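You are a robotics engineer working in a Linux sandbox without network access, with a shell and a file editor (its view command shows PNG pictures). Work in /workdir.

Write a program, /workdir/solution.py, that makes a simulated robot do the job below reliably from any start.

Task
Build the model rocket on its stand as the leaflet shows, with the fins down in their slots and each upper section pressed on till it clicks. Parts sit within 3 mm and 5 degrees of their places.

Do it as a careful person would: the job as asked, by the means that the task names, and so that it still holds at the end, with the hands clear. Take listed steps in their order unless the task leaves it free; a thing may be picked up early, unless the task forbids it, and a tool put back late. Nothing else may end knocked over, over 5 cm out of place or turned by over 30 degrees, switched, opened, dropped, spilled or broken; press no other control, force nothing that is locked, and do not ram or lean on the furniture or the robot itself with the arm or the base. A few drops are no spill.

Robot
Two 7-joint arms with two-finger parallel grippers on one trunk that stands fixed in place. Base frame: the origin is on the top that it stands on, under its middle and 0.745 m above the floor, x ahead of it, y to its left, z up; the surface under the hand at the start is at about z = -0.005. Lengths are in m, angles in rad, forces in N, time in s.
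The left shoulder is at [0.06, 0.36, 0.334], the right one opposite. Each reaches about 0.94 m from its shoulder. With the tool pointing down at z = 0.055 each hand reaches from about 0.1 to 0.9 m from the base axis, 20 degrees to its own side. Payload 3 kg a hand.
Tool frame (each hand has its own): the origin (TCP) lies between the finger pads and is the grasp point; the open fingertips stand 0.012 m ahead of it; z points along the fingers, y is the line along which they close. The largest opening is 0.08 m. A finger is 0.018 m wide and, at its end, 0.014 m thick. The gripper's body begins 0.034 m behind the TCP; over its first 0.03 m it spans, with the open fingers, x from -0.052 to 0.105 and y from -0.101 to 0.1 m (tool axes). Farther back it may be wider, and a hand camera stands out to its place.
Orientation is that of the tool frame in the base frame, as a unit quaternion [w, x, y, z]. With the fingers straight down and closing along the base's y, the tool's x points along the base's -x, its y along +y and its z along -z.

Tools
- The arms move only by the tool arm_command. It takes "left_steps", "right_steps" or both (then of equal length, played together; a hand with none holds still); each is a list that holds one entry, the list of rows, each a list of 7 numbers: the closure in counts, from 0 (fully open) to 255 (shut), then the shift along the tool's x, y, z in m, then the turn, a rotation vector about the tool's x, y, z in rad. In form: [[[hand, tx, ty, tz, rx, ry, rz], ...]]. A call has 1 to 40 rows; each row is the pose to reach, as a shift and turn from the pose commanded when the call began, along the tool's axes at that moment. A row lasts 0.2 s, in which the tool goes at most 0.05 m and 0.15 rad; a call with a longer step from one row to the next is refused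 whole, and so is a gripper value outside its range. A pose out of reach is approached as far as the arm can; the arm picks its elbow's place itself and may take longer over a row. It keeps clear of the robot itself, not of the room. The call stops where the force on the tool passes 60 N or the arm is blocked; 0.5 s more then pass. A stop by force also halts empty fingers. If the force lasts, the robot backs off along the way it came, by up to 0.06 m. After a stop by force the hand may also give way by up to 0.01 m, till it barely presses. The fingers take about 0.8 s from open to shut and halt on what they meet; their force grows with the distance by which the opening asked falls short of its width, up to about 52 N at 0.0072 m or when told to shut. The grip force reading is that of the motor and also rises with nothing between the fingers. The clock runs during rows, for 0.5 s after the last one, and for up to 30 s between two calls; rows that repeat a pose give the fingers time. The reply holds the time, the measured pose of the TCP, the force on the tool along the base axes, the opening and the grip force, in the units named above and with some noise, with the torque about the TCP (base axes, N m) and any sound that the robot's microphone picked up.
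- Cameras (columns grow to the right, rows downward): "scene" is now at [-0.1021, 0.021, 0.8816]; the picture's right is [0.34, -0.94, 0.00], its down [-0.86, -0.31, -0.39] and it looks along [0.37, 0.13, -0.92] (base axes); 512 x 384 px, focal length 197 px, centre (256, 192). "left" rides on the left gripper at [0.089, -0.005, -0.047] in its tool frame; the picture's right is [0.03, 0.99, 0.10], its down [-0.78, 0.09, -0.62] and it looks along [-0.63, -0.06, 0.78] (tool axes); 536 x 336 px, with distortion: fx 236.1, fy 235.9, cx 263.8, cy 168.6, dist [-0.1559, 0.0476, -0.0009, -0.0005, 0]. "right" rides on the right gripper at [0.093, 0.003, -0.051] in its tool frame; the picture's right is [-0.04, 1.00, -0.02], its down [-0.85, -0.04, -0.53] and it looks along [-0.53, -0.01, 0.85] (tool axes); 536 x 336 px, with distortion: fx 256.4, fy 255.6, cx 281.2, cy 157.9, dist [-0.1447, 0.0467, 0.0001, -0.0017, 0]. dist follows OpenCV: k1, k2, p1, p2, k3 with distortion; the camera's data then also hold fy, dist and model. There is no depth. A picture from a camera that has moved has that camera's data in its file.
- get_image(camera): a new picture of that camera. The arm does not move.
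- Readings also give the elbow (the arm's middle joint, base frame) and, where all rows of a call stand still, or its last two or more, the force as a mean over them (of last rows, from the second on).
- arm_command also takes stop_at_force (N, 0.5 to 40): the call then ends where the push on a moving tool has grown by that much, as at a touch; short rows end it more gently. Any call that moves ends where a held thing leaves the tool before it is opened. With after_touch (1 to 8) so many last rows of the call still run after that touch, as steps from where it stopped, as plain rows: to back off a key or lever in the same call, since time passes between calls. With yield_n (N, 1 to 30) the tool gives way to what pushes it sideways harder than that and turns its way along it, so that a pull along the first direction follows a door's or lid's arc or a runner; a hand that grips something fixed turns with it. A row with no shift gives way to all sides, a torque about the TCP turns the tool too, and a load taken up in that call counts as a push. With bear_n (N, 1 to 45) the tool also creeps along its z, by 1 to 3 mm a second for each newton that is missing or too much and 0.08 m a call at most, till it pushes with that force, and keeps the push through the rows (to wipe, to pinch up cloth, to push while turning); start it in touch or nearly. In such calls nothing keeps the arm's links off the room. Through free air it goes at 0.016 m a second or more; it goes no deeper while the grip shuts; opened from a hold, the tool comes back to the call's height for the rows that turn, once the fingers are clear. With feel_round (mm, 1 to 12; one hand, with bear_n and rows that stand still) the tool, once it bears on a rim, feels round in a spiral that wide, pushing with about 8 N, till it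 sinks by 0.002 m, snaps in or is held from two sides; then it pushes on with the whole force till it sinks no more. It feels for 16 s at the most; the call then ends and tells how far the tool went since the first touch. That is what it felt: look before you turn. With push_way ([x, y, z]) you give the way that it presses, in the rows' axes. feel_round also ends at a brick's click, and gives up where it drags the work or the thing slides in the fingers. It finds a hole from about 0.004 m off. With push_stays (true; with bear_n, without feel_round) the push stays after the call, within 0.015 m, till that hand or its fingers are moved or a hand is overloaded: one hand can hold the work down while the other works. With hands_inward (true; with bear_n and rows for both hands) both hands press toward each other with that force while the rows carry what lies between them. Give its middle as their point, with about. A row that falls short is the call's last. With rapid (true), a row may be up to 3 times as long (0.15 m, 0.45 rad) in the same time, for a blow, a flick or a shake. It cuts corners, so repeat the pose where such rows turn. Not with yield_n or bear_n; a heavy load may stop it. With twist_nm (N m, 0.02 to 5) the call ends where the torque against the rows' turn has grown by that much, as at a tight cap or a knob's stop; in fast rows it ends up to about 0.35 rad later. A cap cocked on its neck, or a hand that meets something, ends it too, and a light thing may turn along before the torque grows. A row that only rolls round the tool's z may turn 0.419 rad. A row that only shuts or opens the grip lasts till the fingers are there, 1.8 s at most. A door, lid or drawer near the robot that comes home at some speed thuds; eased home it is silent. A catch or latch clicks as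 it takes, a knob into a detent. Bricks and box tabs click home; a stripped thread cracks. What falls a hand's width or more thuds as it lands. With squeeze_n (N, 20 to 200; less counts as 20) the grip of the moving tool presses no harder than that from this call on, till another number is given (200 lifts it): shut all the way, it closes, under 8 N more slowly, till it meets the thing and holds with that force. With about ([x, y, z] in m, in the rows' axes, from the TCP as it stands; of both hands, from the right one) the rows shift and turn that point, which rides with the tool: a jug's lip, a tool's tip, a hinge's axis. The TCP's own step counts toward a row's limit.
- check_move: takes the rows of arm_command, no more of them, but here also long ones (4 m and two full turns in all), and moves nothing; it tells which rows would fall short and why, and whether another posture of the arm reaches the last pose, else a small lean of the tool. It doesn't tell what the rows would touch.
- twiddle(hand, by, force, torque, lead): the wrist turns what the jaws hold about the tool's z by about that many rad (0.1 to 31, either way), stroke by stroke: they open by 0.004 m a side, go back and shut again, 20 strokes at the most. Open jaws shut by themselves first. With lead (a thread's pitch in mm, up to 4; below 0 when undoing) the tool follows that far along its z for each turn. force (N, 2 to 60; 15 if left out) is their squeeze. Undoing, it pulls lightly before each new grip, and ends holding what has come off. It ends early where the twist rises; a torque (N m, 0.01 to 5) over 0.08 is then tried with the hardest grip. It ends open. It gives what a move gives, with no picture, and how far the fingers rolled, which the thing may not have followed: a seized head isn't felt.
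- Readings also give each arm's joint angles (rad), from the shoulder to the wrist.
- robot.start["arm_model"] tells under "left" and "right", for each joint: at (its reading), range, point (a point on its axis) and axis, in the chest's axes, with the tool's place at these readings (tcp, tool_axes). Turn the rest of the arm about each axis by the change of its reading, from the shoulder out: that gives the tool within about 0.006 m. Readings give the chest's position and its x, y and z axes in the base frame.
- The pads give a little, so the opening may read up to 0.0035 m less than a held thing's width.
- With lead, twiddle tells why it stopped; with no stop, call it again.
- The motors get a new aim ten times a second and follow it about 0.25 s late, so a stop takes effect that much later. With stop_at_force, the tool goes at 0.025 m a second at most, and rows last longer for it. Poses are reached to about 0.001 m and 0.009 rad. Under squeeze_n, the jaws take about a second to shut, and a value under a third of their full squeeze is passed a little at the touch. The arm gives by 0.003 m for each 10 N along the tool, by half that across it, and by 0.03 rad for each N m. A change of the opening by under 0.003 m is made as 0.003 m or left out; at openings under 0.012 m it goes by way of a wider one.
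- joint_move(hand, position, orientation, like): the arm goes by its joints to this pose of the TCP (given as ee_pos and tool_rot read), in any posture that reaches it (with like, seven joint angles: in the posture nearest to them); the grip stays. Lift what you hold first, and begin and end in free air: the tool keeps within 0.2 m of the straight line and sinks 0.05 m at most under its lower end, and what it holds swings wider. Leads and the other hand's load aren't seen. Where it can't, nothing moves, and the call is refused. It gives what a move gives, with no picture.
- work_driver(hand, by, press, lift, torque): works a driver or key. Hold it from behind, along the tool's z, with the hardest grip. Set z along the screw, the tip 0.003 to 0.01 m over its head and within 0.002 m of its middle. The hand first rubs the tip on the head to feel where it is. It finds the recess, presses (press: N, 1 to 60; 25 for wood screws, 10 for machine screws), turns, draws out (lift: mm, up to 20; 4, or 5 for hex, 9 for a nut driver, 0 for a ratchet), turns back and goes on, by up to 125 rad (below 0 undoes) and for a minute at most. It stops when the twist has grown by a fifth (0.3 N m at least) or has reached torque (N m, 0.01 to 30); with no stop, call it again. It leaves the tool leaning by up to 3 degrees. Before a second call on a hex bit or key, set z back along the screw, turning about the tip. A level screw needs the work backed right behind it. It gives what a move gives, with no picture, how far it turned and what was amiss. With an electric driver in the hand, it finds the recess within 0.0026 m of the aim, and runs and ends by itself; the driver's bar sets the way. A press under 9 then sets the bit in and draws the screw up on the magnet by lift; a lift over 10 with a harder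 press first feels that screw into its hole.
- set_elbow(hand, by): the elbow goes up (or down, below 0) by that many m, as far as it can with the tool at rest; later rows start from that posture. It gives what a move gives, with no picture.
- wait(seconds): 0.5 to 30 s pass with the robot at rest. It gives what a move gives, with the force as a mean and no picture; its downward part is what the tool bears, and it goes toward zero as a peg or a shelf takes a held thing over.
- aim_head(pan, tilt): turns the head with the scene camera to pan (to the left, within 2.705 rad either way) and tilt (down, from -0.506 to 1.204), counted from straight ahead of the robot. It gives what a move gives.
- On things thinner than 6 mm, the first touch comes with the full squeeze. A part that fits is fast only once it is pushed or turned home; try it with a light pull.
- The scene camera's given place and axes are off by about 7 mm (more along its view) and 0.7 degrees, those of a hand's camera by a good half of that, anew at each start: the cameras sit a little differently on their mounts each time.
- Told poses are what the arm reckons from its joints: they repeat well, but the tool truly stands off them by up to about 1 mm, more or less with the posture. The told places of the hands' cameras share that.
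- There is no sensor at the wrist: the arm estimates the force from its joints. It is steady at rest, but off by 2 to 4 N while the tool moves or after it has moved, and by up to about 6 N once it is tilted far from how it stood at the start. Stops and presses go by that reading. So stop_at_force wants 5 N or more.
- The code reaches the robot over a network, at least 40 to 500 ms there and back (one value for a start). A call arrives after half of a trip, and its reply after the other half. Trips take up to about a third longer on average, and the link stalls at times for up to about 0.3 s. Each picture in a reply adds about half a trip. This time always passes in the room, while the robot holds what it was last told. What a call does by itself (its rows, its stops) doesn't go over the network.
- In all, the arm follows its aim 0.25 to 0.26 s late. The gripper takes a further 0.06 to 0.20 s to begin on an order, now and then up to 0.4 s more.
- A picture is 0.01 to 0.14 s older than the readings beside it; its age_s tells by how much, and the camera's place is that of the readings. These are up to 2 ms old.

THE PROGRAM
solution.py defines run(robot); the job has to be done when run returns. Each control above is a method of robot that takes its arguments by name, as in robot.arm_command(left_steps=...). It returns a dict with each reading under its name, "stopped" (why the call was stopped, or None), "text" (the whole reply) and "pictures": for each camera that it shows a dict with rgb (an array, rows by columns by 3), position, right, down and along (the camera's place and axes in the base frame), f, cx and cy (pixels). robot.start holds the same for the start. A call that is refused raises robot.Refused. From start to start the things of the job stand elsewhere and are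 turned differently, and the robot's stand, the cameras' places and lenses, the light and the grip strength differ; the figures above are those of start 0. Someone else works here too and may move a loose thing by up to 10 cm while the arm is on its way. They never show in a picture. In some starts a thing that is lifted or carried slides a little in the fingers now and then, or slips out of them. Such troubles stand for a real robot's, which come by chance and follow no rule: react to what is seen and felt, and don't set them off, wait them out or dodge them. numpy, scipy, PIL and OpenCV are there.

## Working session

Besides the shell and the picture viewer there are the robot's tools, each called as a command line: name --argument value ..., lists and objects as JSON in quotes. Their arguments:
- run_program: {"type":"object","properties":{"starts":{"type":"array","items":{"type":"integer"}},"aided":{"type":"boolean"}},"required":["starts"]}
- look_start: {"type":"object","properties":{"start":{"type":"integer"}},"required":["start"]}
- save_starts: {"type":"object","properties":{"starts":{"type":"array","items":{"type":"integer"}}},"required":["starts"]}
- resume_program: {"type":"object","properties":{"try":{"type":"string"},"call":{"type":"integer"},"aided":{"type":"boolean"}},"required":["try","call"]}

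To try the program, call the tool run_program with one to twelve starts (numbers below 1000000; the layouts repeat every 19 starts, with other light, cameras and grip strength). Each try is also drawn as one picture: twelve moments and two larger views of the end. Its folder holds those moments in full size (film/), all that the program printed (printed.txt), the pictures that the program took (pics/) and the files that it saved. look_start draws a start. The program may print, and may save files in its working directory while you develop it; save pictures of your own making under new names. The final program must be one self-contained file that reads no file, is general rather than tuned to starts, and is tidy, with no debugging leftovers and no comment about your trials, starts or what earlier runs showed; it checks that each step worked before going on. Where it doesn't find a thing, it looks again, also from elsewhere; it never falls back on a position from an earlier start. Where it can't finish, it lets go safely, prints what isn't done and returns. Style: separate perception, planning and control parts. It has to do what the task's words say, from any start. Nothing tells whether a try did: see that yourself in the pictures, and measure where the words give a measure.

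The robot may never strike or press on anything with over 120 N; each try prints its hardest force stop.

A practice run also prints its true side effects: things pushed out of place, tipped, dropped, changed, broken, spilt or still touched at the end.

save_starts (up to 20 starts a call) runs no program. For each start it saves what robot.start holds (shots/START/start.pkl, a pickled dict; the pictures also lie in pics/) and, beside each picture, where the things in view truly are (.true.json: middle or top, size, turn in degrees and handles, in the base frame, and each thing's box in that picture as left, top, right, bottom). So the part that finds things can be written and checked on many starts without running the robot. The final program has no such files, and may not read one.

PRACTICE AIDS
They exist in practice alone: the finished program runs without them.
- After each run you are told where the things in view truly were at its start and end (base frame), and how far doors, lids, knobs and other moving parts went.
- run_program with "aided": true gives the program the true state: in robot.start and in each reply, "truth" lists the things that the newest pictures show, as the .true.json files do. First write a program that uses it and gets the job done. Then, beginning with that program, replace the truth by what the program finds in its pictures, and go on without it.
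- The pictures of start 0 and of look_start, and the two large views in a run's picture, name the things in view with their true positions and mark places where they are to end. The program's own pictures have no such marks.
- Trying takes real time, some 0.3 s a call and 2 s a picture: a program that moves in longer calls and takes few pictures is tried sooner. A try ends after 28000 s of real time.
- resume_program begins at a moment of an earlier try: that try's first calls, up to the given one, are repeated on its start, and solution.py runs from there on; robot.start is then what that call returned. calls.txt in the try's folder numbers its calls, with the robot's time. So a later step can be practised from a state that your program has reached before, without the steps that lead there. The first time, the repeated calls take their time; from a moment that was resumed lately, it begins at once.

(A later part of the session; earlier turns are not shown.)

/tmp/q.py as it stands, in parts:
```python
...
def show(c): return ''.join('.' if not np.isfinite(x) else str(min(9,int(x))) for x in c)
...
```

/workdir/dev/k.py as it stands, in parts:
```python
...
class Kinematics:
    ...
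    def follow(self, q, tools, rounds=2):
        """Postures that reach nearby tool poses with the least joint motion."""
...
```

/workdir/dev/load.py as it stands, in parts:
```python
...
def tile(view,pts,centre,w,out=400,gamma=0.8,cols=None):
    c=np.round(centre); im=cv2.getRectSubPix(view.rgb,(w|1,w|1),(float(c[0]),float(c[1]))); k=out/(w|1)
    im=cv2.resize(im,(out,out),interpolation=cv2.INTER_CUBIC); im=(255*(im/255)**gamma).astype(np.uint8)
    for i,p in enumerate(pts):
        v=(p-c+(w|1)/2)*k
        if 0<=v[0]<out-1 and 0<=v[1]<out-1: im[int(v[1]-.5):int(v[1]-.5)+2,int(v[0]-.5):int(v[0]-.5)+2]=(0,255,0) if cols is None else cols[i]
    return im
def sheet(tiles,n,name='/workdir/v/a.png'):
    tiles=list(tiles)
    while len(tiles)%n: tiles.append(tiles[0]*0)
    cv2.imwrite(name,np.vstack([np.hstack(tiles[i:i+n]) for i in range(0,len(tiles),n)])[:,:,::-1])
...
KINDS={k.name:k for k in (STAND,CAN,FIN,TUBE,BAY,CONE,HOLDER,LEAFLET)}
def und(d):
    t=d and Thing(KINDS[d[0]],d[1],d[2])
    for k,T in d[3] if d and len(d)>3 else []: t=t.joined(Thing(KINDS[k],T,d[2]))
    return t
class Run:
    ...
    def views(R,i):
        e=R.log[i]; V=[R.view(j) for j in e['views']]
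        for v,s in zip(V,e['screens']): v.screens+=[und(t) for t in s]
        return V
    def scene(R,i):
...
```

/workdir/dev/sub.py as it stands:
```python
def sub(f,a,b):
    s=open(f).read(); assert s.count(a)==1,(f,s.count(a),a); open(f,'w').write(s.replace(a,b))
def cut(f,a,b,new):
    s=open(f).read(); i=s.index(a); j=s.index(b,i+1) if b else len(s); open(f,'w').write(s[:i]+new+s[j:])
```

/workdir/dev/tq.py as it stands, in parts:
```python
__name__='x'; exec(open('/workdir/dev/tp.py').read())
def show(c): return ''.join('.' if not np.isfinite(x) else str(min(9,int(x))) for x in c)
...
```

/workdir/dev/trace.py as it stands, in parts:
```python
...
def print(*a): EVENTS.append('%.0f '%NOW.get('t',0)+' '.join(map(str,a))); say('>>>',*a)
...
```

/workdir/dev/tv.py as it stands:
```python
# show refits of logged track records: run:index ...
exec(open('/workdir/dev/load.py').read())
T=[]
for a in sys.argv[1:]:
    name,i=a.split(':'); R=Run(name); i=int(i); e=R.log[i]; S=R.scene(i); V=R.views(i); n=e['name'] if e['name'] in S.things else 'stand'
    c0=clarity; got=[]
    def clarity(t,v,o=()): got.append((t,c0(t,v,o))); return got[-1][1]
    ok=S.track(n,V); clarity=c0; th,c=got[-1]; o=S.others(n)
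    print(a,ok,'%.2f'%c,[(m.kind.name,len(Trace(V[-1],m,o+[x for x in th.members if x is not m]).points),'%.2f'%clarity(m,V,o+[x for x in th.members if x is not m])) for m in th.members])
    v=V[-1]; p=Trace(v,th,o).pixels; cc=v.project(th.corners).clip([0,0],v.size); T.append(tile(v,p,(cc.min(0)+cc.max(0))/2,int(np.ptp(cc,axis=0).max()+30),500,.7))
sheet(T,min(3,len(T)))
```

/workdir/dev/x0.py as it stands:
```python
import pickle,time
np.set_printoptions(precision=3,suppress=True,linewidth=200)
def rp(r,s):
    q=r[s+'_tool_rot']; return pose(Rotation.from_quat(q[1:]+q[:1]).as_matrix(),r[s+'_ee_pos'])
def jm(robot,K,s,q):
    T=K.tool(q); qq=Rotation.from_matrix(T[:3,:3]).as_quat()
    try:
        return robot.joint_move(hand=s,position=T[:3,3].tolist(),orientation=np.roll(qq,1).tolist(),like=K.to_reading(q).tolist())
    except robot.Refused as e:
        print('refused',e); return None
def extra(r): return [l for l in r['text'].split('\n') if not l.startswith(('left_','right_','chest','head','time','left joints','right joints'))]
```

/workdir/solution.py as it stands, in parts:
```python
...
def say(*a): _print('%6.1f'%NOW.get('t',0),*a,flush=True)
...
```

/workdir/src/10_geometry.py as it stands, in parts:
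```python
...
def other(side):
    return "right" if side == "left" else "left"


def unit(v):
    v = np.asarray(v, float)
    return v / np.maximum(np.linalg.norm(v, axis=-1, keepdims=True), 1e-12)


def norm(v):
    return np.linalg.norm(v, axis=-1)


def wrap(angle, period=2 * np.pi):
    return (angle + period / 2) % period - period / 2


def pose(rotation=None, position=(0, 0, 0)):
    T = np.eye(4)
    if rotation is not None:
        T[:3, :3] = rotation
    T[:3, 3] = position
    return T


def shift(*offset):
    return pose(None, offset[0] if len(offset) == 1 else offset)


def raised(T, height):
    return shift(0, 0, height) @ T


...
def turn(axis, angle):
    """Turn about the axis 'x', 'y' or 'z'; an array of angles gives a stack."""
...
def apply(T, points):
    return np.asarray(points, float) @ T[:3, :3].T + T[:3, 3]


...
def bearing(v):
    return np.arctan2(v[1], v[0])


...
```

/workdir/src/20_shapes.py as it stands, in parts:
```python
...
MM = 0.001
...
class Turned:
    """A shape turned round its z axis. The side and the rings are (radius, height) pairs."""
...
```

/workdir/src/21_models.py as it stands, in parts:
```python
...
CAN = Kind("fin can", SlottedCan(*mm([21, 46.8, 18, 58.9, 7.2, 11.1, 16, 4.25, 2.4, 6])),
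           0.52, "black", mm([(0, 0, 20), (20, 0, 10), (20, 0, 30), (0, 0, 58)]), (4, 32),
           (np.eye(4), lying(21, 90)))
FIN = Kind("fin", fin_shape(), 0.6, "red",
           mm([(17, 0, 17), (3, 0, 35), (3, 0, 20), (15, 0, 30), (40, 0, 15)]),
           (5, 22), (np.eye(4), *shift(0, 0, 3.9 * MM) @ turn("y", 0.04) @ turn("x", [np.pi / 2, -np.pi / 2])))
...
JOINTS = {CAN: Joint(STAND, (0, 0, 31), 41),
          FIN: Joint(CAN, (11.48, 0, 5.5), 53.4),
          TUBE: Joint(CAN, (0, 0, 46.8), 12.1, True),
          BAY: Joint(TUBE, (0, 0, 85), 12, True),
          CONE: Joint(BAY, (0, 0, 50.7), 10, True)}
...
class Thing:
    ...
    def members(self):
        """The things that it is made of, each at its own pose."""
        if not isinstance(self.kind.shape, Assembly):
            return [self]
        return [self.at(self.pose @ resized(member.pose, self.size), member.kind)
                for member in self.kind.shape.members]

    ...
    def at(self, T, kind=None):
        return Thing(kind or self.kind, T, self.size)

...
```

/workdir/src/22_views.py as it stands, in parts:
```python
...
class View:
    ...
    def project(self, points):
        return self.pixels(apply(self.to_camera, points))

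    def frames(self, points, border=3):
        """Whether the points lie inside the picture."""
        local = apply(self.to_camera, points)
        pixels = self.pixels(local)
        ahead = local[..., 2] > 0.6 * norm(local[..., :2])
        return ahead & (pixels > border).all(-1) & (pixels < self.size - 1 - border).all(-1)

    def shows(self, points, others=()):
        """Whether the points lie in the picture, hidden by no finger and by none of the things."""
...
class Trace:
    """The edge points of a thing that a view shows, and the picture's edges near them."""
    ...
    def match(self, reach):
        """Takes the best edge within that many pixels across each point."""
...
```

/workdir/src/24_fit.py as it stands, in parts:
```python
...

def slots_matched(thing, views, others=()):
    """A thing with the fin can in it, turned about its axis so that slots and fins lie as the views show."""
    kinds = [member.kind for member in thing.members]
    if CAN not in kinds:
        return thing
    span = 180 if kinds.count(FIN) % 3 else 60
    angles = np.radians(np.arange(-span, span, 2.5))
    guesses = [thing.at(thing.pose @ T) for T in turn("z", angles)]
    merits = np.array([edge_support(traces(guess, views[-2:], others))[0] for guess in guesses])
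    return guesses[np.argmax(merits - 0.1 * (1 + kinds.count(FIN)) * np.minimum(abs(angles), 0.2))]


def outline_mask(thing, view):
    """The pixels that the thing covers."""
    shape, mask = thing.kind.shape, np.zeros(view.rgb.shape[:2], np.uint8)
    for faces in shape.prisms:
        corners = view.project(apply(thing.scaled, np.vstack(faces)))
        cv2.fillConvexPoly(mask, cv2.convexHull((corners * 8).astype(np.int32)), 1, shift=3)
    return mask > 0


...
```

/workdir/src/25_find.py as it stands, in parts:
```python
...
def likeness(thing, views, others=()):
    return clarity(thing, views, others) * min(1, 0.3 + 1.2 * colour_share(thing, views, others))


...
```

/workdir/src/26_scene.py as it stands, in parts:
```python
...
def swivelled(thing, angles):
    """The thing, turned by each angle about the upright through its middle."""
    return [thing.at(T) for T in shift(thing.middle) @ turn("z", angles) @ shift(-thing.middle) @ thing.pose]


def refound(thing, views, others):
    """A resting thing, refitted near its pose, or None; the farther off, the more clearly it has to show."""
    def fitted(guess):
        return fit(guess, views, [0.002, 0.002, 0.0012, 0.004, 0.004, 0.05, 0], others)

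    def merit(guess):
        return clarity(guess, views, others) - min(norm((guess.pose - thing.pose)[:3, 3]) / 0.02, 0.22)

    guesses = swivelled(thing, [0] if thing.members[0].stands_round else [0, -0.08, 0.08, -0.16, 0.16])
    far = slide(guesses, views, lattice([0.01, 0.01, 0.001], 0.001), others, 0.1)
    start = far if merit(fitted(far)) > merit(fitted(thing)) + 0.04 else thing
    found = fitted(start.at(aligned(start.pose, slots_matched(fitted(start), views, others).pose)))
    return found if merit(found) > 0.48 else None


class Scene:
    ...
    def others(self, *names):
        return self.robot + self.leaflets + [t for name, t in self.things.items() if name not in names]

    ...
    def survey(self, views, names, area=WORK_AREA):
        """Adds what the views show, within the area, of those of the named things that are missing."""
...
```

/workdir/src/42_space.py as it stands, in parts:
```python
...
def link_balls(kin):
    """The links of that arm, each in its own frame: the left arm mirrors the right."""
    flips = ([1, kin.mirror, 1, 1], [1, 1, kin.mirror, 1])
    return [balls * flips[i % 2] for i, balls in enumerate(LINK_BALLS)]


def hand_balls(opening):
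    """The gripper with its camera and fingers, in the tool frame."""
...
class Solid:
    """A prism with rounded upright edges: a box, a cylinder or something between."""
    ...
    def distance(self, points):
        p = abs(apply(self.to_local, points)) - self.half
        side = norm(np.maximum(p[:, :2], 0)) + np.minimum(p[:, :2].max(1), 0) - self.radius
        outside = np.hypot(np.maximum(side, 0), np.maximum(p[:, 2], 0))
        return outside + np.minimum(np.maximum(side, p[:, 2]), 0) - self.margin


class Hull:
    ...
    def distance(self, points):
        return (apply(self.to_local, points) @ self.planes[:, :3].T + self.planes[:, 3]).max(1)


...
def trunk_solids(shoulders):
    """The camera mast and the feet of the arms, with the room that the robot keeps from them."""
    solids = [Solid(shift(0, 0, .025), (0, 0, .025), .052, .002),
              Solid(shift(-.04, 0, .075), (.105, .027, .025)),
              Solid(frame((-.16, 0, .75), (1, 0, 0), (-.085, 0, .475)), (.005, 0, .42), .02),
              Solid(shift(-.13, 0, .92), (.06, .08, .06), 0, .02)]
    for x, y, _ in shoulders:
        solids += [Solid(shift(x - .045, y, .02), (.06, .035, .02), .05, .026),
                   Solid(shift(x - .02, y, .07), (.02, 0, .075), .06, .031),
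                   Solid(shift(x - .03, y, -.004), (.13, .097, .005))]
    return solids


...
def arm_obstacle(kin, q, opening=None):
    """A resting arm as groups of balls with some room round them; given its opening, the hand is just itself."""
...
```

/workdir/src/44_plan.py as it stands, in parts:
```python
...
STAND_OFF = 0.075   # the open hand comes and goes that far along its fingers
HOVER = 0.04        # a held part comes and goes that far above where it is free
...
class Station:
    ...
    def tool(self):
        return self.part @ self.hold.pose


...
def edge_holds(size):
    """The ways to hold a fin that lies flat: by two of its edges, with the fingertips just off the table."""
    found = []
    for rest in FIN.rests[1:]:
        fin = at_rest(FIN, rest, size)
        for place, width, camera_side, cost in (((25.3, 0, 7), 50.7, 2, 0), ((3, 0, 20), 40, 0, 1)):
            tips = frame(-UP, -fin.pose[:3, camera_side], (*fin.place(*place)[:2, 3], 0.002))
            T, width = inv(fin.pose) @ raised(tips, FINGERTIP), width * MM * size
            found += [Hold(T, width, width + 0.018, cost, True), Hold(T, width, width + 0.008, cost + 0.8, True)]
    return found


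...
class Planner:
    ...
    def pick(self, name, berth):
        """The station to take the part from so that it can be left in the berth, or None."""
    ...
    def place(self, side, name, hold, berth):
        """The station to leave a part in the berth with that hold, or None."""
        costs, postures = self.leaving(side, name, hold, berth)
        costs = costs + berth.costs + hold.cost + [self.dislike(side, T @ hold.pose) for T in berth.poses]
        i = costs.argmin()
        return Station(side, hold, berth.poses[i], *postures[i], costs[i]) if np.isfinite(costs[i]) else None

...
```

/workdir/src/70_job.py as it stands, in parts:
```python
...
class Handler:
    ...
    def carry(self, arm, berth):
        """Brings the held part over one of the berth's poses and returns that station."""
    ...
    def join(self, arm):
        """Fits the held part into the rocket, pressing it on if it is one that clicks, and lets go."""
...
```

```bash
cd /workdir && grep -v '^$' runs/018_start11/printed.txt | cut -c1-200 | grep -v in_hand | sed -n 28,135p
```

```text
 241.4    stop {'speed': 0.008, 'stop_at_force': 5} [0.3, -0.5, 10.4] [0.7 0.6 0.8]
 245.7 --- reach call 123 fin 1 left lean 8 hold 0.7 cost 3.9 
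 252.6 track 22 fin 1 True [0.2, 0.3, 0.6] [0.1, -0.2, 0.1] clar 1.45 pts [192]
 257.6 track 23 fin 1 True [-0.0, 0.3, 0.1] [-0.0, -0.0, -0.0] clar 1.44 pts [192, 195]
 276.8    check left hand would fall short: row 1 (row 1: the arm would meet the robot's body; short by 0.058 m and 0.0 rad; no clear posture reaches the last pose from here; it does with the tool tur
 281.4    check left hand would fall short: row 1 (row 1: the arm would meet the robot's body; short by 0.058 m and 0.0 rad; no clear posture reaches the last pose from here; it does with the tool tur
 285.8    check left hand would fall short: row 1 (row 1: the arm would meet the robot's body; short by 0.058 m and 0.0 rad; no clear posture reaches the last pose from here; it does with the tool tur
 290.1    check left hand would fall short: row 1 (row 1: the arm would meet the robot's body; short by 0.058 m and 0.0 rad; no clear posture reaches the last pose from here; it does with the tool tur
 290.1 >>> Trying again: fin 1 cannot be brought there as it is held.
 290.1 === STEP call 156 fin
 290.1 --- put_down call 156
 306.0    stop {'speed': 0.008, 'stop_at_force': 5} [-0.0, -0.3, 10.8] [-0.6  0.1  0.5]
 310.2 --- reach call 166 fin 1 left lean -2 hold 2.8 cost 10.0 
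 321.5 track 30 fin 1 True [1.0, 0.8, -0.9] [-0.1, -0.0, -0.0] clar 1.43 pts [263]
 326.5 track 31 fin 1 True [0.0, -0.1, -0.0] [-0.0, 0.0, 0.0] clar 1.45 pts [263, 262]
 353.8 track 35 stand True [0.9, -0.6, -1.1] [-0.4, 0.1, -47.1] clar 1.11 pts [234]
 356.9 >>> Looking again: fin can lies a little otherwise.
 368.4 track 38 stand True [-0.4, 0.3, 0.8] [0.0, 0.0, -43.6] clar 0.97 pts [234]
 371.4 >>> Looking again: fin can lies a little otherwise.
 385.6 track 41 stand True [-0.1, -0.4, -0.4] [-0.1, -0.2, -5.0] clar 0.99 pts [209]
 390.3 track 43 stand True [0.0, 0.0, -0.0] [0.0, -0.0, 0.0] clar 0.95 pts [209, 160]
 398.4 track 45 stand True [-0.1, 0.1, -0.2] [0.0, 0.1, -2.5] clar 0.95 pts [151]
 398.4   peck [0.6, -0.6, 2.1] seen [1.1, -0.2, 2.3] miss [-1.4, -0.8, 0.0]
 407.4 track 47 stand True [-0.1, 0.2, 0.2] [-0.1, -0.1, -5.0] clar 0.98 pts [145]
 407.4   peck [1.5, 1.5, 2.0] seen [0.8, 2.4, 1.7] miss [-0.5, 1.2, 0.0]
 416.3 track 49 stand True [-0.0, 0.2, -0.5] [-0.1, 0.0, -0.0] clar 0.91 pts [144]
 416.3   peck [1.2, 1.0, 1.8] seen [1.1, 0.0, 1.5] miss [-0.2, -0.7, 0.0]
 425.2 track 51 stand True [-0.1, 0.1, -0.2] [-0.0, 0.0, -0.0] clar 0.92 pts [146]
 425.2   peck [1.0, 0.6, 1.6] seen [1.1, 1.0, 2.0] miss [-0.2, -0.0, 0.0]
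 434.3 track 53 stand True [-0.2, 0.1, -0.4] [0.0, 0.0, -0.0] clar 0.94 pts [143]
 434.3   peck [1.5, 0.9, 2.0] seen [1.8, 1.0, 2.3] miss [0.2, 0.0, 0.0]
 443.0 track 55 stand True [0.1, -0.2, 0.2] [-0.0, -0.0, -0.0] clar 0.88 pts [149]
 443.0   peck [0.9, 1.5, 2.2] seen [0.3, 1.1, 2.0] miss [-1.1, 0.4, 0.0]
 451.9 track 57 stand True [-0.2, 0.0, 0.3] [0.0, -0.0, -0.0] clar 0.95 pts [143]
 451.9   peck [1.4, 1.7, 2.0] seen [1.9, 1.9, 1.7] miss [0.7, 0.6, 0.0]
 461.0 track 59 stand True [0.1, 0.1, -0.6] [0.0, 0.1, -0.0] clar 0.92 pts [147]
 461.0   peck [1.3, 1.0, 1.9] seen [1.3, 1.1, 2.5] miss [-0.2, 0.2, 0.0]
 470.0 track 61 stand True [0.2, -0.0, 0.5] [-0.0, -0.1, -0.0] clar 0.93 pts [143]
 470.0   peck [2.1, 1.2, 2.3] seen [1.9, 1.0, 1.8] miss [0.6, -0.1, 0.0]
 479.0 track 63 stand True [-0.2, -0.2, 0.1] [-0.0, 0.0, -0.0] clar 0.90 pts [149]
 479.0   peck [1.2, 0.5, 2.0] seen [1.6, 0.9, 1.7] miss [-0.0, -0.4, 0.0]
 488.1 track 65 stand True [-0.0, 0.1, -0.4] [0.0, 0.0, -0.0] clar 0.88 pts [144]
 488.1   peck [1.8, 1.6, 1.7] seen [1.2, 0.9, 2.3] miss [-0.7, -0.0, 0.0]
 496.9 track 67 stand True [0.1, 0.1, 0.3] [-0.0, -0.0, -0.0] clar 0.89 pts [143]
 496.9   peck [1.4, 1.3, 2.1] seen [1.1, 1.1, 1.9] miss [-0.3, 0.4, 0.0]
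 510.3 track 69 stand True [0.2, -0.0, 0.1] [-0.0, -0.0, -0.0] clar 0.87 pts [145]
 510.3   peck [1.0, 1.5, 2.0] seen [0.9, 1.5, 1.9] miss [0.1, 0.7, 0.0]
 519.1 track 71 stand True [0.0, -0.2, -0.1] [-0.0, 0.0, -0.0] clar 0.92 pts [139]
 519.1   peck [2.2, 1.0, 1.8] seen [2.8, 1.8, 1.6] miss [2.0, -0.1, 0.0]
 532.5 track 73 stand True [0.5, -0.1, 0.6] [0.2, 0.0, 0.0] clar 0.89 pts [144]
 532.5   peck [1.9, 0.4, 1.7] seen [1.5, -0.1, 1.3] miss [0.4, -0.9, 0.0]
 541.7 track 75 stand True [-0.4, 0.4, -0.6] [-0.1, -0.0, -0.0] clar 0.92 pts [144]
 541.7   peck [1.4, 0.8, 1.1] seen [1.6, 1.1, 1.7] miss [0.5, 0.2, 0.0]
 550.4 track 77 stand True [-0.0, -0.2, 0.2] [-0.0, -0.0, -0.0] clar 0.89 pts [145]
 550.4   peck [1.5, 0.4, 1.8] seen [1.6, 0.3, 1.5] miss [0.5, -0.6, 0.0]
 559.3 track 79 stand True [-0.1, 0.1, 0.1] [-0.0, 0.0, -0.0] clar 0.87 pts [148]
 559.3   peck [1.3, 0.1, 1.6] seen [1.2, 0.0, 1.6] miss [-0.6, -0.6, 0.0]
 568.2 track 81 stand True [-0.1, -0.1, -0.1] [0.0, 0.0, -0.0] clar 0.93 pts [143]
 568.2   peck [2.4, 1.1, 1.6] seen [2.6, 1.4, 1.7] miss [1.2, -0.1, 0.0]
 577.2 track 83 stand True [0.2, 0.1, -0.2] [0.0, -0.0, -0.0] clar 0.90 pts [148]
 577.2   peck [0.8, 0.9, 1.7] seen [0.8, 1.0, 1.8] miss [-0.1, 0.4, 0.0]
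 586.3 track 85 stand True [-0.0, 0.1, 0.2] [-0.0, -0.0, -7.5] clar 0.89 pts [144]
 586.3   peck [1.6, 0.7, 1.8] seen [1.0, 1.7, 1.5] miss [0.3, 0.8, 0.0]
 595.4 track 87 stand True [-0.1, 0.1, -0.5] [0.1, 0.1, -0.0] clar 0.89 pts [148]
 595.4   peck [1.3, 1.0, 1.4] seen [0.6, 0.4, 2.0] miss [-1.2, 0.1, 0.0]
 604.6 track 89 stand True [0.0, -0.3, 0.2] [-0.0, -0.1, -0.0] clar 0.90 pts [143]
 604.6   peck [0.8, 1.0, 2.0] seen [0.8, 1.2, 1.8] miss [-0.6, 0.5, 0.0]
 613.5 track 91 stand True [-0.2, 0.3, -0.3] [0.0, 0.0, -2.5] clar 0.88 pts [145]
 613.5   peck [2.2, -0.5, 1.7] seen [2.1, -0.5, 2.2] miss [-0.5, -1.0, 0.0]
 619.0    reply 367 ["left hand out of reach, approached as far as the arm can: row 3 (row 3: the arm would meet the robot's body; short by 0.003 m and 0.0 rad)"]
 621.0 >>> Trying again: the left arm does not reach that far.
 621.0 === STEP call 368 fin
 621.0 --- put_down call 368
 633.8    stop {'speed': 0.008, 'stop_at_force': 5} [0.3, 0.1, 10.5] [-0.7 -0.6  0.9]
 638.1 --- reach call 378 fin 1 left lean 18 hold 2.8 cost 12.3 
 645.8 track 93 fin 1 True [-0.1, 0.1, -0.5] [-0.2, 0.0, 0.2] clar 1.48 pts [270]
 650.8 track 94 fin 1 True [0.1, -0.1, -0.0] [-0.1, 0.0, -0.0] clar 1.45 pts [270, 253]
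 673.1 track 98 stand True [0.8, -0.6, 1.4] [0.4, -0.0, -50.6] clar 0.90 pts [308]
 676.3 >>> Looking again: fin can lies a little otherwise.
 691.7 track 101 stand True [-0.1, 0.3, 0.1] [0.0, 0.0, 43.3] clar 1.04 pts [315]
 694.9 >>> Looking again: fin can lies a little otherwise.
 706.8    check left hand would fall short: row 1 (row 1: the arm would meet the robot's body; short by 0.054 m and 0.0 rad; no clear posture reaches the last pose from here; it does with the tool tur
 711.3    check left hand would fall short: row 1 (row 1: the arm would meet the robot's body; short by 0.055 m and 0.0 rad; no clear posture reaches the last pose from here; it does with the tool tur
 715.8    check left hand would fall short: row 1 (row 1: the arm would meet the robot's body; short by 0.055 m and 0.0 rad; no clear posture reaches the last pose from here; it does with the tool tur
 720.1    check left hand would fall short: row 1 (row 1: the arm would meet the robot's body; short by 0.055 m and 0.0 rad; no clear posture reaches the last pose from here; it does with the tool tur
 720.1 >>> Trying again: fin 1 cannot be brought there as it is held.
 720.1 === STEP call 432 fin
 720.1 --- put_down call 432
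 736.2    stop {'speed': 0.008, 'stop_at_force': 5} [0.5, -0.4, 10.2] [ 1.2 -1.2  1. ]
 740.6 --- reach call 442 fin 2 left lean -22 hold 0.9 cost 21.3 
 758.0 track 107 fin 2 True [0.1, 0.7, -0.0] [-0.0, 0.0, 0.5] clar 1.26 pts [138]
 763.0 track 108 fin 2 True [-0.2, -0.2, 0.3] [0.0, 0.1, 0.1] clar 1.24 pts [138, 131]
 784.5    check left hand would fall short: row 1 (row 1: the arm would meet the robot's body; short by 0.036 m and 0.0 rad; no clear posture reaches the last pose from here; it does with the tool tur
 788.9    check left hand would fall short: row 1 (row 1: the arm would meet the robot's body; short by 0.037 m and 0.0 rad; no clear posture reaches the last pose from here; it does with the tool tur
 793.4    check left hand would fall short: row 1 (row 1: the arm would meet the robot's body; short by 0.037 m and 0.0 rad; no clear posture reaches the last pose from here; it does with the tool tur
 797.7    check left hand would fall short: row 1 (row 1: the arm would meet the robot's body; short by 0.037 m and 0.0 rad; no clear posture reaches the last pose from here; it does with the tool tur
 797.7 >>> Trying again: fin 2 cannot be brought there as it is held.
 797.7 === STEP call 479 fin
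 797.7 --- put_down call 479
 814.3    stop {'speed': 0.008, 'stop_at_force': 5} [0.0, -0.4, 9.8] [-0.9 -1.7  1.5]
 818.5 --- reach call 489 fin 1 left lean 38 hold 2.4 cost 29.2 
 831.8 track 115 fin 1 True [0.2, 0.6, 0.6] [-0.0, -0.3, -0.1] clar 1.47 pts [171]
 836.9 track 116 fin 1 True [-0.1, 0.2, -0.2] [-0.0, -0.4, -0.2] clar 1.49 pts [171, 156]
 863.9 track 120 stand True [-0.6, -0.3, 0.8] [-0.1, 0.1, 0.2] clar 0.98 pts [219]
 868.6 track 122 stand True [0.1, 0.0, -0.3] [0.1, 0.1, 0.0] clar 0.96 pts [219, 213]
 874.4   entered [-0.1, 0.1, -6.4]
 882.0    stop {'speed': 0.01, 'stop_at_force': 8} [0.6, -0.5, 8.6] [1.2 1.1 1.5]
 882.0   lowered [0.5, -0.6, 0.7]
```

```bash
cd /workdir && export OMP_NUM_THREADS=1 OPENBLAS_NUM_THREADS=1; grep -v '^$' runs/018_start11/printed.txt | cut -c1-330 | sed -n 1,34p | grep -v in_hand; cat > dev/tt.py <<'EOF'
# truth over time of things whose name holds the word
exec(open('/workdir/dev/load.py').read())
R=Run(sys.argv[1]); last=None
for i,v in enumerate(R.d['views']):
    now=[(t['name'],t['centre'],t['yaw'],t.get('tilt')) for t in v['truth'] or [] if sys.argv[2] in t['name']]
    if now and now!=last: print(i,'%.0f'%v['t'],now); last=now
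EOF
python dev/tt.py 018_start11 "fin can"; python dev/tv.py 018_start11:35 018_start11:38 018_start11:41 018_start11:45 018_start11:98 018_start11:101
```

```text
  54.5 survey 0 10 {'fin holder': [0.325, -0.183, 0.002], 'stand': [0.086, -0.198, 0.028], 'fin 1': [0.33, -0.231, 0.021], 'fin 2': [0.323, -0.183, 0.02], 'fin 3': [0.317, -0.135, 0.02], 'body tube': [0.378, 0.047, 0.014], 'nose cone': [0.218, 0.068, 0.007], 'payload bay': [0.267, 0.154, 0.012], 'fin can': [0.131, 0.116, 0.022]}
  95.8 track 1 stand True [0.0, 0.3, 0.1] [0.1, 0.1, -0.0] clar 1.00 pts [387, 390]
  95.8 gauge [-0.007  0.968] -> -0.0073 0.9741 [ 0.085 -0.198  0.028]
  95.8 === STEP call 42 fin can
  95.8 --- reach call 42 fin can left lean -10 hold 0.3 cost 3.1 
 109.3 track 3 fin can True [-0.0, -0.5, 0.1] [-0.1, 0.1, 0.0] clar 1.27 pts [530]
 114.7 track 4 fin can True [0.1, 0.2, 0.1] [-0.0, 0.0, -0.0] clar 1.20 pts [531, 526]
 125.3    why it found no way there; nothing moved
 125.3    REFUSED hop left [-0.745  0.084 -0.22  -2.779  2.531  3.364 -2.342] [-1.096  0.031 -0.002 -2.477  1.027  2.998 -0.83 ]
 145.8 track 8 stand True [0.3, -0.2, -0.2] [-0.2, -0.2, -0.0] clar 1.13 pts [318]
 150.4 track 10 stand True [-0.0, 0.0, 0.1] [-0.1, -0.0, -0.0] clar 1.13 pts [318, 292]
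 155.8   entered [0.1, 0.4, -6.6]
 162.2    stop {'speed': 0.01, 'stop_at_force': 8} [0.3, -0.1, 9.3] [-0.9  1.2  0.5]
 162.2   lowered [0.4, -0.1, 1.3]
 166.5 === STEP call 77 fin can
 174.6 track 11 stand True [0.3, 0.2, -0.0] [0.2, 0.1, -0.0] clar 1.13 pts [178]
 174.6 on_rocket 12 fin can ('h 0.5 like 0.98', [-0.2, -0.2])
 174.6 === STEP call 84 fin
 174.6 --- reach call 84 fin 1 left lean 18 hold 0.3 cost 1.5 
 185.7 track 13 fin 1 True [-0.1, 0.1, 0.8] [0.1, 0.0, 0.5] clar 1.43 pts [140]
 190.7 track 14 fin 1 True [-0.2, -0.0, 0.4] [-0.0, 0.1, -0.1] clar 1.36 pts [140, 159]
 213.5 track 18 stand True [-0.4, 0.2, 0.9] [0.2, -0.1, 0.3] clar 1.00 pts [286]
 218.2 track 20 stand True [-0.1, 0.1, 0.2] [0.1, 0.2, -0.1] clar 0.99 pts [286, 264]
 224.2    reply 111 ["left hand out of reach, approached as far as the arm can: row 8 (row 8: the arm would meet the robot's body; short by 0.004 m and 0.0 rad)"]
 226.4 >>> Trying again: the left arm does not reach that far.
 226.4 === STEP call 112 fin
0 4 [('fin can', [0.131, 0.115, 0.021], -172.0, 0)]
14 125 [('fin can', [0.131, 0.115, 0.081], -172.0, 0)]
15 140 [('fin can', [0.085, -0.197, 0.132], 160.0, 0)]
16 146 [('fin can', [0.086, -0.197, 0.109], 160.0, 0)]
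17 150 [('fin can', [0.086, -0.197, 0.096], 160.0, 0)]
18 175 [('fin can', [0.086, -0.198, 0.053], 160.0, 0)]
95 893 [('fin can', [0.086, -0.198, 0.053], 159.0, 0)]
105 978 [('fin can', [0.085, -0.198, 0.053], 159.0, 0)]
118 1132 [('fin can', [0.085, -0.199, 0.053], 159.0, 0)]
152 1463 [('fin can', [0.085, -0.198, 0.053], -131.0, 0)]
155 1503 [('fin can', [0.085, -0.198, 0.053], -71.0, 0)]
183 1801 [('fin can', [0.086, -0.198, 0.053], -71.0, 0)]
018_start11:35 True 1.11 [('stand', 160, '0.97'), ('fin can', 297, '1.24')]
018_start11:38 True 0.97 [('stand', 159, '0.92'), ('fin can', 294, '1.02')]
018_start11:41 True 0.99 [('stand', 160, '1.11'), ('fin can', 243, '0.91')]
018_start11:45 True 0.95 [('stand', 160, '1.12'), ('fin can', 131, '0.68')]
018_start11:98 True 0.90 [('stand', 175, '0.95'), ('fin can', 429, '0.91')]
018_start11:101 True 1.04 [('stand', 176, '0.98'), ('fin can', 440, '1.11')]
```

View /workdir/v/a.png

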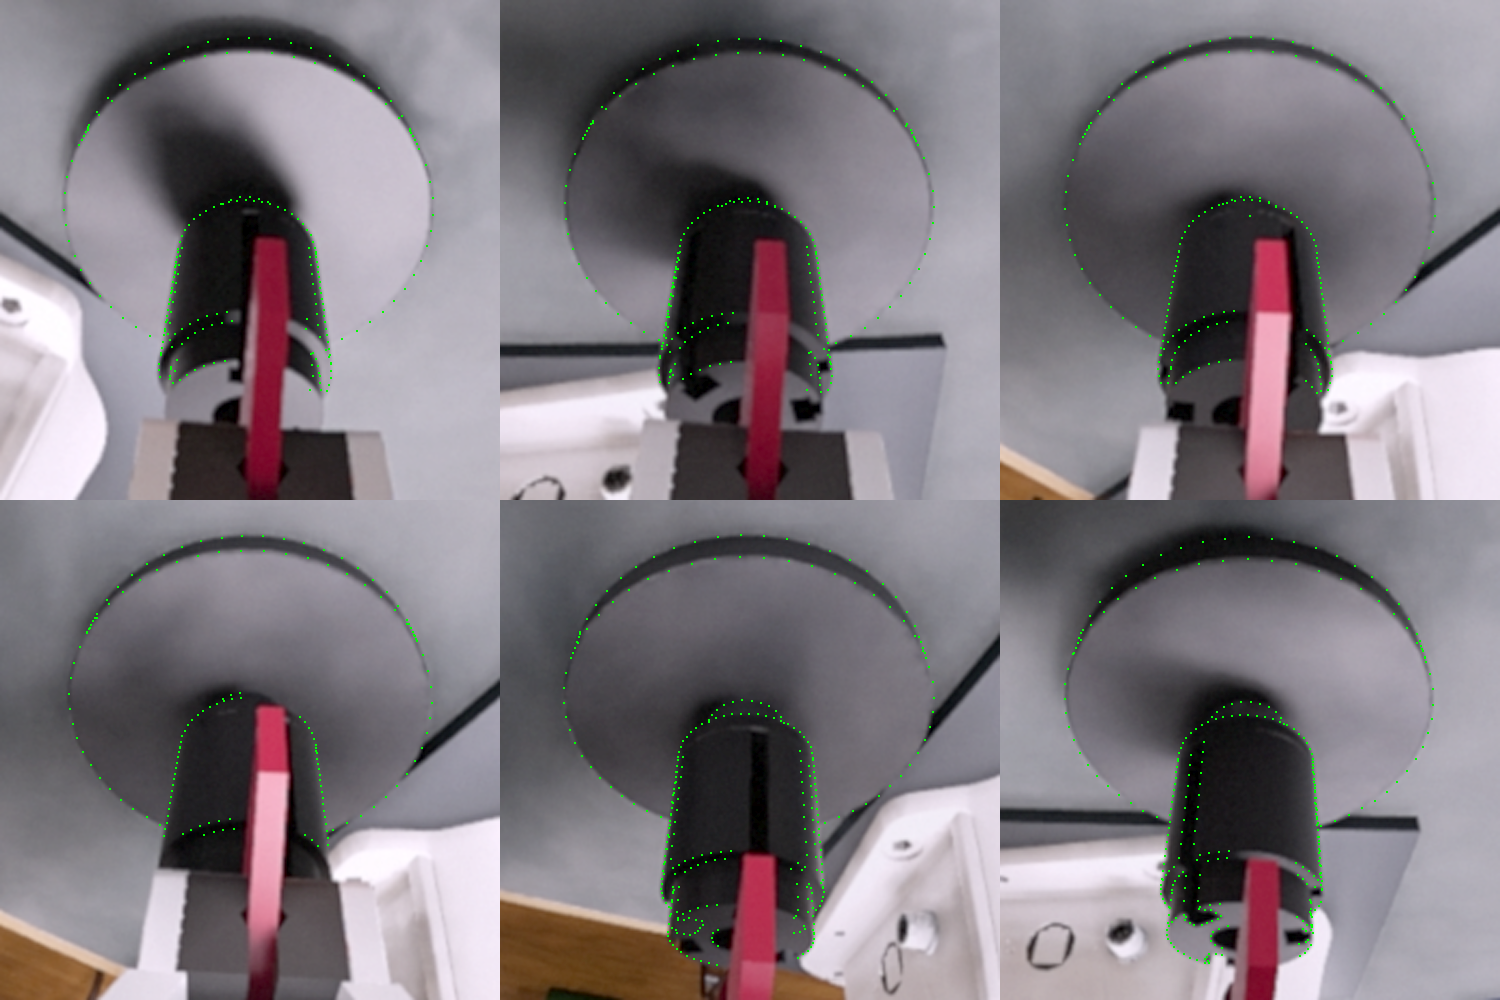

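```bash
cd /workdir && export OMP_NUM_THREADS=1 OPENBLAS_NUM_THREADS=1; python - <<'EOF'
import sys; sys.path.insert(0,'/workdir/dev')
from sub import *
cut('/workdir/src/24_fit.py','def slots_matched','def outline_mask','''def slots_matched(thing, views, others=()):
    """The thing, turned about its axis so that the fin can's slots lie on the dark spots of its top, if they show."""
    can = [member for member in thing.members if member.kind is not FIN][-1]
    if can.kind is not CAN:
        return thing
    angles = np.arange(72) * np.pi / 36
    ring = apply(can.scaled, Turned.ring(13.6 * MM, CAN.shape.height, angles)[0])
    wave, spread = 0j, 1e-9
    for view in views:
        shown = view.shows(ring, others)
        if shown.mean() > 0.45 and unit(view.eye - ring[0]) @ can.pose[:3, 2] > 0.4:
            light = np.log(pick(view.tones, view.project(ring[shown]))[:, 0] + 10)
            wave += np.mean((light.mean() - light) * np.exp(3j * angles[shown]))
            spread += light.std()
    return thing.at(thing.pose @ turn("z", np.angle(wave) / 3)) if abs(wave) > 0.38 * spread else thing


''')
EOF
cat > dev/ty.py <<'EOF'
exec(open('/workdir/dev/load.py').read())
src=open('/workdir/src/24_fit.py').read(); src=src[src.index('def slots_matched'):src.index('def outline_mask')]
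exec(src[:src.rindex('    return')].replace('slots_matched','raw')+'    return np.degrees(np.angle(wave)/3),abs(wave)/spread,spread')
for name in sys.argv[1:]:
    R=Run(name); out=[]
    for i,e in enumerate(R.log):
        if e['what']!='track': continue
        S=R.scene(i); n=e['name'] if e['name'] in S.things else 'stand'
        if n not in S.things: continue
        th=und(e['after']) if not R.old or n!='stand' else S.things[n]
        V=R.views(i); r=raw(th,V,S.others(n))
        if isinstance(r,tuple) and r[2]>1e-6:
            tr=[t['yaw'] for t in V[-1].truth or [] if t['name']=='fin can']; can=[m for m in th.members if m.kind is CAN][0]
            out.append('%d:%.0f(%.2f)%s'%(i,r[0],r[1],' true %.0f'%wrap(tr[0]-30-np.degrees(bearing(can.pose[:3,0])),120) if tr else ''))
    print(name,' | '.join(out))
EOF
python dev/ty.py 016_start0 016_start3 017_start1 017_start2 017_start4 018_start1 018_start6 018_start11 018_start13
```

```text
Traceback (most recent call last):
  File "/workdir/dev/ty.py", line 11, in <module>
    V=R.views(i); r=raw(th,V,S.others(n))
                    ~~~^^^^^^^^^^^^^^^^^^
  File "<string>", line 3, in raw
IndexError: list index out of range
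```

```bash
cd /workdir && export OMP_NUM_THREADS=1 OPENBLAS_NUM_THREADS=1; cat > dev/tc.py <<'EOF'
# where the robot said "would meet the robot's body": my clearances there
__name__='x'; exec(open('/workdir/dev/tp.py').read())
def report(side,q,qo,opening,label):
    kin=KINS[side]; F=kin.frames(q); G=link_balls(kin)+[hand_balls(opening)]; W=[np.c_[carry(T,b),b[:,3]] for T,b in zip(F,G)]
    TS=trunk_solids([k.shoulder for k in KINS.values()]); best=[]
    for i,w in enumerate(W[2:],2):
        for j,s in enumerate(TS):
            d=s.distance(w[:,:3])-w[:,3]; best.append((d.min(),'L%d.%d-T%d'%(i,d.argmin(),j),w[d.argmin()]))
        for j,b in enumerate(arm_obstacle(KINS[other(side)],qo)):
            d=(cdist(w[:,:3],b[:,:3])-w[:,3:]-b[:,3]).min(1); best.append((d.min(),'L%d.%d-O%d'%(i,d.argmin(),j),w[d.argmin()]))
        if i>=5:
            b=np.vstack(W[:2]); d=(cdist(w[:,:3],b[:,:3])-w[:,3:]-b[:,3]).min(1)-.032; best.append((d.min(),'L%d.%d-own'%(i,d.argmin()),w[d.argmin()]))
    print(label,' '.join('%s %.0f %s'%(n,d*1e3,w.round(3)) for d,n,w in sorted(best,key=lambda b:b[0])[:3]))
for name in sys.argv[1:]:
    R=Run(name); f=f'/workdir/runs/{name}/say.txt'; f=f if os.path.exists(f) else f'/workdir/runs/{name}/printed.txt'; last=None
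    for l in open(f):
        m=re.match(r' *([\d.]+) +check (\w+) hand.*robot.s body; short by ([\d.]+)',l)
        if not m: continue
        t=float(m[1]); h=[h for h in R.d['hops'] if h[5]<=t and h[0]==m[2] and h[4]][-1]; kin=KINS[m[2]]; e=[e for e in R.log if e['t']<=t+.06][-1]
        loaded=e['what']=='in_hand'; T=kin.tool(h[3])
        if loaded: k=KINDS[e['name']]; T=raised(T,float(m[3])-(HOVER+JOINTS[k].depth*MM+.04*JOINTS[k].clicks))
        else: T=T@shift(0,0,STAND_OFF-float(m[3]))
        if last is None or abs(T-last).max()>.01: report(m[2],kin.follow(h[3],T,4),h[6],.004 if loaded else .05,'%s %.0f %s'%(name,t,loaded))
        last=T
EOF
python dev/tc.py 018_start11 018_start13
```

```text
018_start11 277 True L7.16-T8 9 [ 0.138 -0.283  0.157  0.011] L7.16-O0 21 [ 0.138 -0.283  0.157  0.011] L5.2-O0 42 [ 0.152 -0.185  0.307  0.05 ]
018_start11 707 True L7.15-T8 10 [ 0.14  -0.283  0.156  0.011] L7.15-O0 22 [ 0.14  -0.283  0.156  0.011] L6.2-O0 42 [ 0.169 -0.259  0.228  0.026]
018_start11 784 True L7.48-T8 9 [ 0.072 -0.251  0.162  0.013] L7.48-O0 19 [ 0.072 -0.251  0.162  0.013] L7.59-T7 27 [ 0.082 -0.244  0.085  0.002]
018_start11 1250 True L7.48-T8 10 [ 0.073 -0.25   0.164  0.013] L7.48-O0 19 [ 0.073 -0.25   0.164  0.013] L7.59-T7 29 [ 0.083 -0.244  0.088  0.002]
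018_start13 274 False L7.0-T8 11 [ 0.077 -0.249  0.148  0.011] L7.0-O0 25 [ 0.077 -0.249  0.148  0.011] L7.70-T7 41 [ 0.135 -0.255  0.095  0.002]
```

```bash
cd /workdir && export OMP_NUM_THREADS=1 OPENBLAS_NUM_THREADS=1; python - <<'EOF'
import sys; sys.path.insert(0,'/workdir/dev')
from sub import *
sub('/workdir/src/24_fit.py','can = [member for member in thing.members if member.kind is not FIN][-1]','can = next((member for member in thing.members[::-1] if member.kind is not FIN), thing)')
sub('/workdir/src/42_space.py','Solid(shift(x - .02, y, .07), (.02, 0, .075), .06, .031),','Solid(shift(x - .02, y, .07), (.02, 0, .075), .06, .031),\n                   Solid(shift(x, y, .22), (0, 0, .08), 0, .104),')
EOF
python dev/ty.py 016_start0 016_start3 017_start1 017_start2 017_start4 018_start1 018_start6 018_start11 018_start13; (python dev/tp.py 0 > /tmp/a0 2>&1 & python dev/tp.py 1 > /tmp/a1 2>&1; wait; cat /tmp/a0 /tmp/a1 | grep -E '^(1|2|11|13|14|17) |NONE')
```

```text
016_start0 3:1(0.50) | 4:1(0.45) | 32:-10(0.18) | 34:-6(0.31) | 35:-0(0.56) | 42:1(0.40) | 44:1(0.41) | 46:1(0.44) | 48:1(0.43) | 49:-0(0.40) | 56:1(0.46) | 58:2(0.43) | 59:-1(0.38) | 66:7(0.24) | 68:7(0.24)
016_start3 3:0(0.47) | 4:-0(0.51) | 33:4(0.42) | 35:3(0.45) | 36:-8(0.33) | 43:3(0.39) | 45:3(0.41) | 47:3(0.43) | 49:3(0.44) | 51:2(0.44) | 53:4(0.42) | 55:3(0.43) | 57:3(0.43) | 59:3(0.43) | 61:3(0.44) | 63:3(0.43) | 65:3(0.44) | 66:-1(0.43) | 73:1(0.43) | 75:-0(0.42) | 76:-3(0.43)
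017_start1 3:-12(0.08) | 5:-2(0.51) | 6:-1(0.52) | 20:-1(0.47) | 24:0(0.44) | 27:0(0.55) | 31:2(0.43) | 34:-1(0.55) | 41:-1(0.54) | 45:1(0.48) | 48:1(0.56) | 52:2(0.43) | 55:0(0.57) | 62:2(0.57) | 66:-0(0.44) | 70:2(0.56) | 74:-0(0.43) | 78:2(0.57) | 85:-2(0.53) | 89:2(0.45) | 92:-1(0.52) | 96:1(0.43) | 99:-1(0.52) | 106:2(0.56) | 110:-0(0.44) | 113:2(0.57) | 117:-0(0.43) | 120:2(0.57) | 127:2(0.57) | 131:-1(0.43) | 135:2(0.56) | 139:0(0.45) | 146:-5(0.29) | 148:-5(0.33) | 149:2(0.39) | 156:2(0.41) | 160:-0(0.45)
017_start2 3:0(0.51) | 4:0(0.47) | 18:0(0.47) | 20:1(0.46) | 21:-1(0.47) | 29:-2(0.49) | 32:1(0.42) | 35:1(0.51) | 38:1(0.47) | 41:-1(0.51) | 48:-11(0.04) | 50:-26(0.04) | 52:-2(0.50) | 54:0(0.37) | 55:5(0.37) | 62:-1(0.45) | 64:-1(0.47) | 65:-2(0.45) | 72:-5(0.39) | 74:-6(0.38)
017_start4 3:-2(0.45) | 4:-2(0.45) | 18:0(0.52) | 20:-0(0.52) | 22:0(0.52) | 24:-0(0.51) | 25:1(0.49) | 32:3(0.37) | 34:2(0.38) | 35:-2(0.46) | 42:-0(0.39) | 44:-0(0.40) | 46:-3(0.38) | 48:-3(0.38) | 49:-3(0.35)
018_start1 3:27(0.17) true 31 | 24:0(0.49) true 0 | 26:0(0.51) true 0 | 28:-0(0.54) true 0 | 29:-1(0.41) true 1 | 36:3(0.48) true 1 | 38:1(0.47) true 1 | 40:-0(0.47) true 1 | 41:-1(0.42) true 0
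018_start6 3:5(0.27) true -0 | 4:3(0.27) true -0 | 18:-0(0.46) true 0 | 20:-0(0.48) true 0 | 22:0(0.50) true 0 | 24:-0(0.51) true 0 | 25:2(0.44) true 0 | 32:1(0.31) true 1 | 34:1(0.29) true 1 | 35:-1(0.56) true -0 | 42:-0(0.26) true -0 | 44:0(0.25) true -0 | 45:-2(0.54) true -0
018_start11 3:-1(0.44) true -0 | 4:-1(0.41) true -0 | 18:4(0.40) true -0 | 20:3(0.41) true 0 | 120:3(0.30) true 0 | 122:0(0.32) true 0 | 123:-1(0.31) true -0 | 130:0(0.45) true -1 | 132:0(0.46) true -1 | 134:-0(0.51) true -1 | 136:-0(0.52) true -1 | 138:-0(0.52) true -1 | 140:0(0.52) true -1 | 142:0(0.51) true -1 | 144:0(0.51) true -1 | 146:0(0.52) true -1 | 148:-0(0.52) true -1 | 150:0(0.52) true -1 | 152:0(0.52) true -1 | 154:0(0.52) true -1 | 156:0(0.52) true -1 | 158:-0(0.52) true -1 | 160:0(0.52) true -1 | 162:0(0.52) true -1 | 164:0(0.52) true -1 | 165:-4(0.34) true -0 | 198:-2(0.41) true -0 | 199:-1(0.44) true -0 | 200:-0(0.49) true -0 | 201:-2(0.53) true -0 | 202:-2(0.48) true -0 | 203:-2(0.44) true -0 | 212:-3(0.43) true -2
018_start13 3:0(0.53) true 0 | 4:1(0.52) true 0 | 18:0(0.53) true 0 | 20:0(0.53) true 0 | 21:-0(0.34) true -0 | 28:3(0.47) true -0 | 30:2(0.47) true -0 | 31:3(0.38) true -0 | 33:0(0.37) true 0 | 34:0(0.41) true -0 | 35:2(0.23) true 0 | 36:0(0.35) true 0 | 37:1(0.39) true 0 | 38:-3(0.28) true -1 | 44:0(0.51) true -1 | 46:1(0.50) true -1 | 48:1(0.51) true -1 | 50:1(0.51) true -1 | 51:-1(0.33) true -0
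2 can r h0.9 c1.7 3s | n 3 r h0.6 c3.6 2s | n 2 r h0.6 c4.7 3s | RELAY left 0.3 [ 0.41 -0.07] | n 1 r h0.9 c2.2 2s | ube r h2.3 c3.7 2s | bay r h0.0 c0.6 2s | one l h0.3 c0.9 2s
14 can r h0.0 c0.6 3s | n 3 l h0.3 c1.5 2s | n 2 l h0.6 c2.3 2s | RELAY right 1.1 [0.18 0.18] | n 1 r h0.3 c1.1 2s | ube r h0.3 c1.7 2s | bay r h0.6 c1.2 2s | one r h0.6 c1.3 2s
1 can l h0.9 c1.9 2s | n 2 l h0.6 c3.0 2s | n 1 l h0.0 c4.8 2s | n 3 l h0.6 c4.8 1s | ube l h0.3 c0.6 1s | bay l h0.0 c0.3 1s | one l h0.6 c1.9 2s
11 can l h0.3 c3.4 4s | n 3 l h0.6 c2.2 2s | TURN l 60 | TURN l 60 | n 2 l h0.6 c2.2 3s | TURN l 60 | TURN l 60 | n 1 l h0.6 c2.2 3s | ube l h0.0 c0.5 1s | bay l h0.3 c0.8 2s | one r h0.6 c1.2 2s
13 can l h0.9 c1.9 3s | n 3 l h0.3 c1.5 1s | n 2 l h0.3 c1.6 1s | TURN l 100 | TURN l 30 | n 1 l h0.3 c1.2 3s | ube r h0.3 c1.9 1s | bay l h0.0 c0.6 1s | one l h0.3 c2.0 2s
17 can l h0.6 c0.8 3s | n 1 l h0.0 c1.0 1s | n 2 l h0.0 c1.2 1s | n 3 l h0.6 c4.3 1s | ube r h0.3 c1.9 2s | bay l h1.8 c4.2 3s | one r h0.7 c1.9 3s
```

```bash
cd /workdir && export OMP_NUM_THREADS=1 OPENBLAS_NUM_THREADS=1; python - <<'EOF'
import sys; sys.path.insert(0,'/workdir/dev')
from sub import *
sub('/workdir/src/24_fit.py','''    return thing.at(thing.pose @ turn("z", np.angle(wave) / 3)) if abs(wave) > 0.38 * spread else thing''','''    angle = np.angle(wave) / 3
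    return thing.at(thing.pose @ turn("z", angle)) if abs(wave) > 0.38 * spread and abs(angle) > 0.12 else thing''')
sub('/workdir/src/26_scene.py','''    guesses = swivelled(thing, [0] if thing.members[0].stands_round else [0, -0.08, 0.08, -0.16, 0.16])''','''    guesses = swivelled(thing, [0] if all(m.stands_round for m in thing.members) else [0, -0.08, 0.08, -0.16, 0.16])''')
sub('/workdir/src/44_plan.py','(*fin.place(*place)[:2, 3], 0.002))','(*fin.place(*place)[:2, 3], 0.0045))')
EOF
cat > dev/ts.py <<'EOF'
# replay a survey record and show what it adds
exec(open('/workdir/dev/load.py').read())
T=[]
for a in sys.argv[1:]:
    name,i=a.split(':'); R=Run(name); i=int(i); e=R.log[i]; S=R.scene(i); V=R.views(i); b=set(S.things); t=time.time(); S.survey(V,e['names'],*e['area'])
    print(a,'%.1fs'%(time.time()-t),'missing',[n for n in e['names'] if n not in S.things])
    for n in set(S.things)-b:
        th=S.things[n]; o=S.others(n); print(n,th.middle,th.pose[:3,2],'%.2f'%likeness(th,V,o),[t for t in V[-1].truth or [] if norm(t['centre']-th.middle)<.03])
        for v in V[:3]: T.append(tile(v,Trace(v,th,o).pixels,v.project(th.middle),120,480))
if T: sheet(T[:9],3)
EOF
python dev/ts.py 018_start1:18
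```

```text
018_start1:18 0.6s missing []
fin 2 [ 0.106  0.682 -0.007] [ 0.621 -0.784  0.   ] 0.94 [{'name': 'rocket fin', 'centre': [0.096, 0.686, -0.006], 'size': [0.053, 0.008, 0.042], 'yaw': 71.0, 'tilt': 90, 'foot_top_z': [-0.011, -0.001]}]
```

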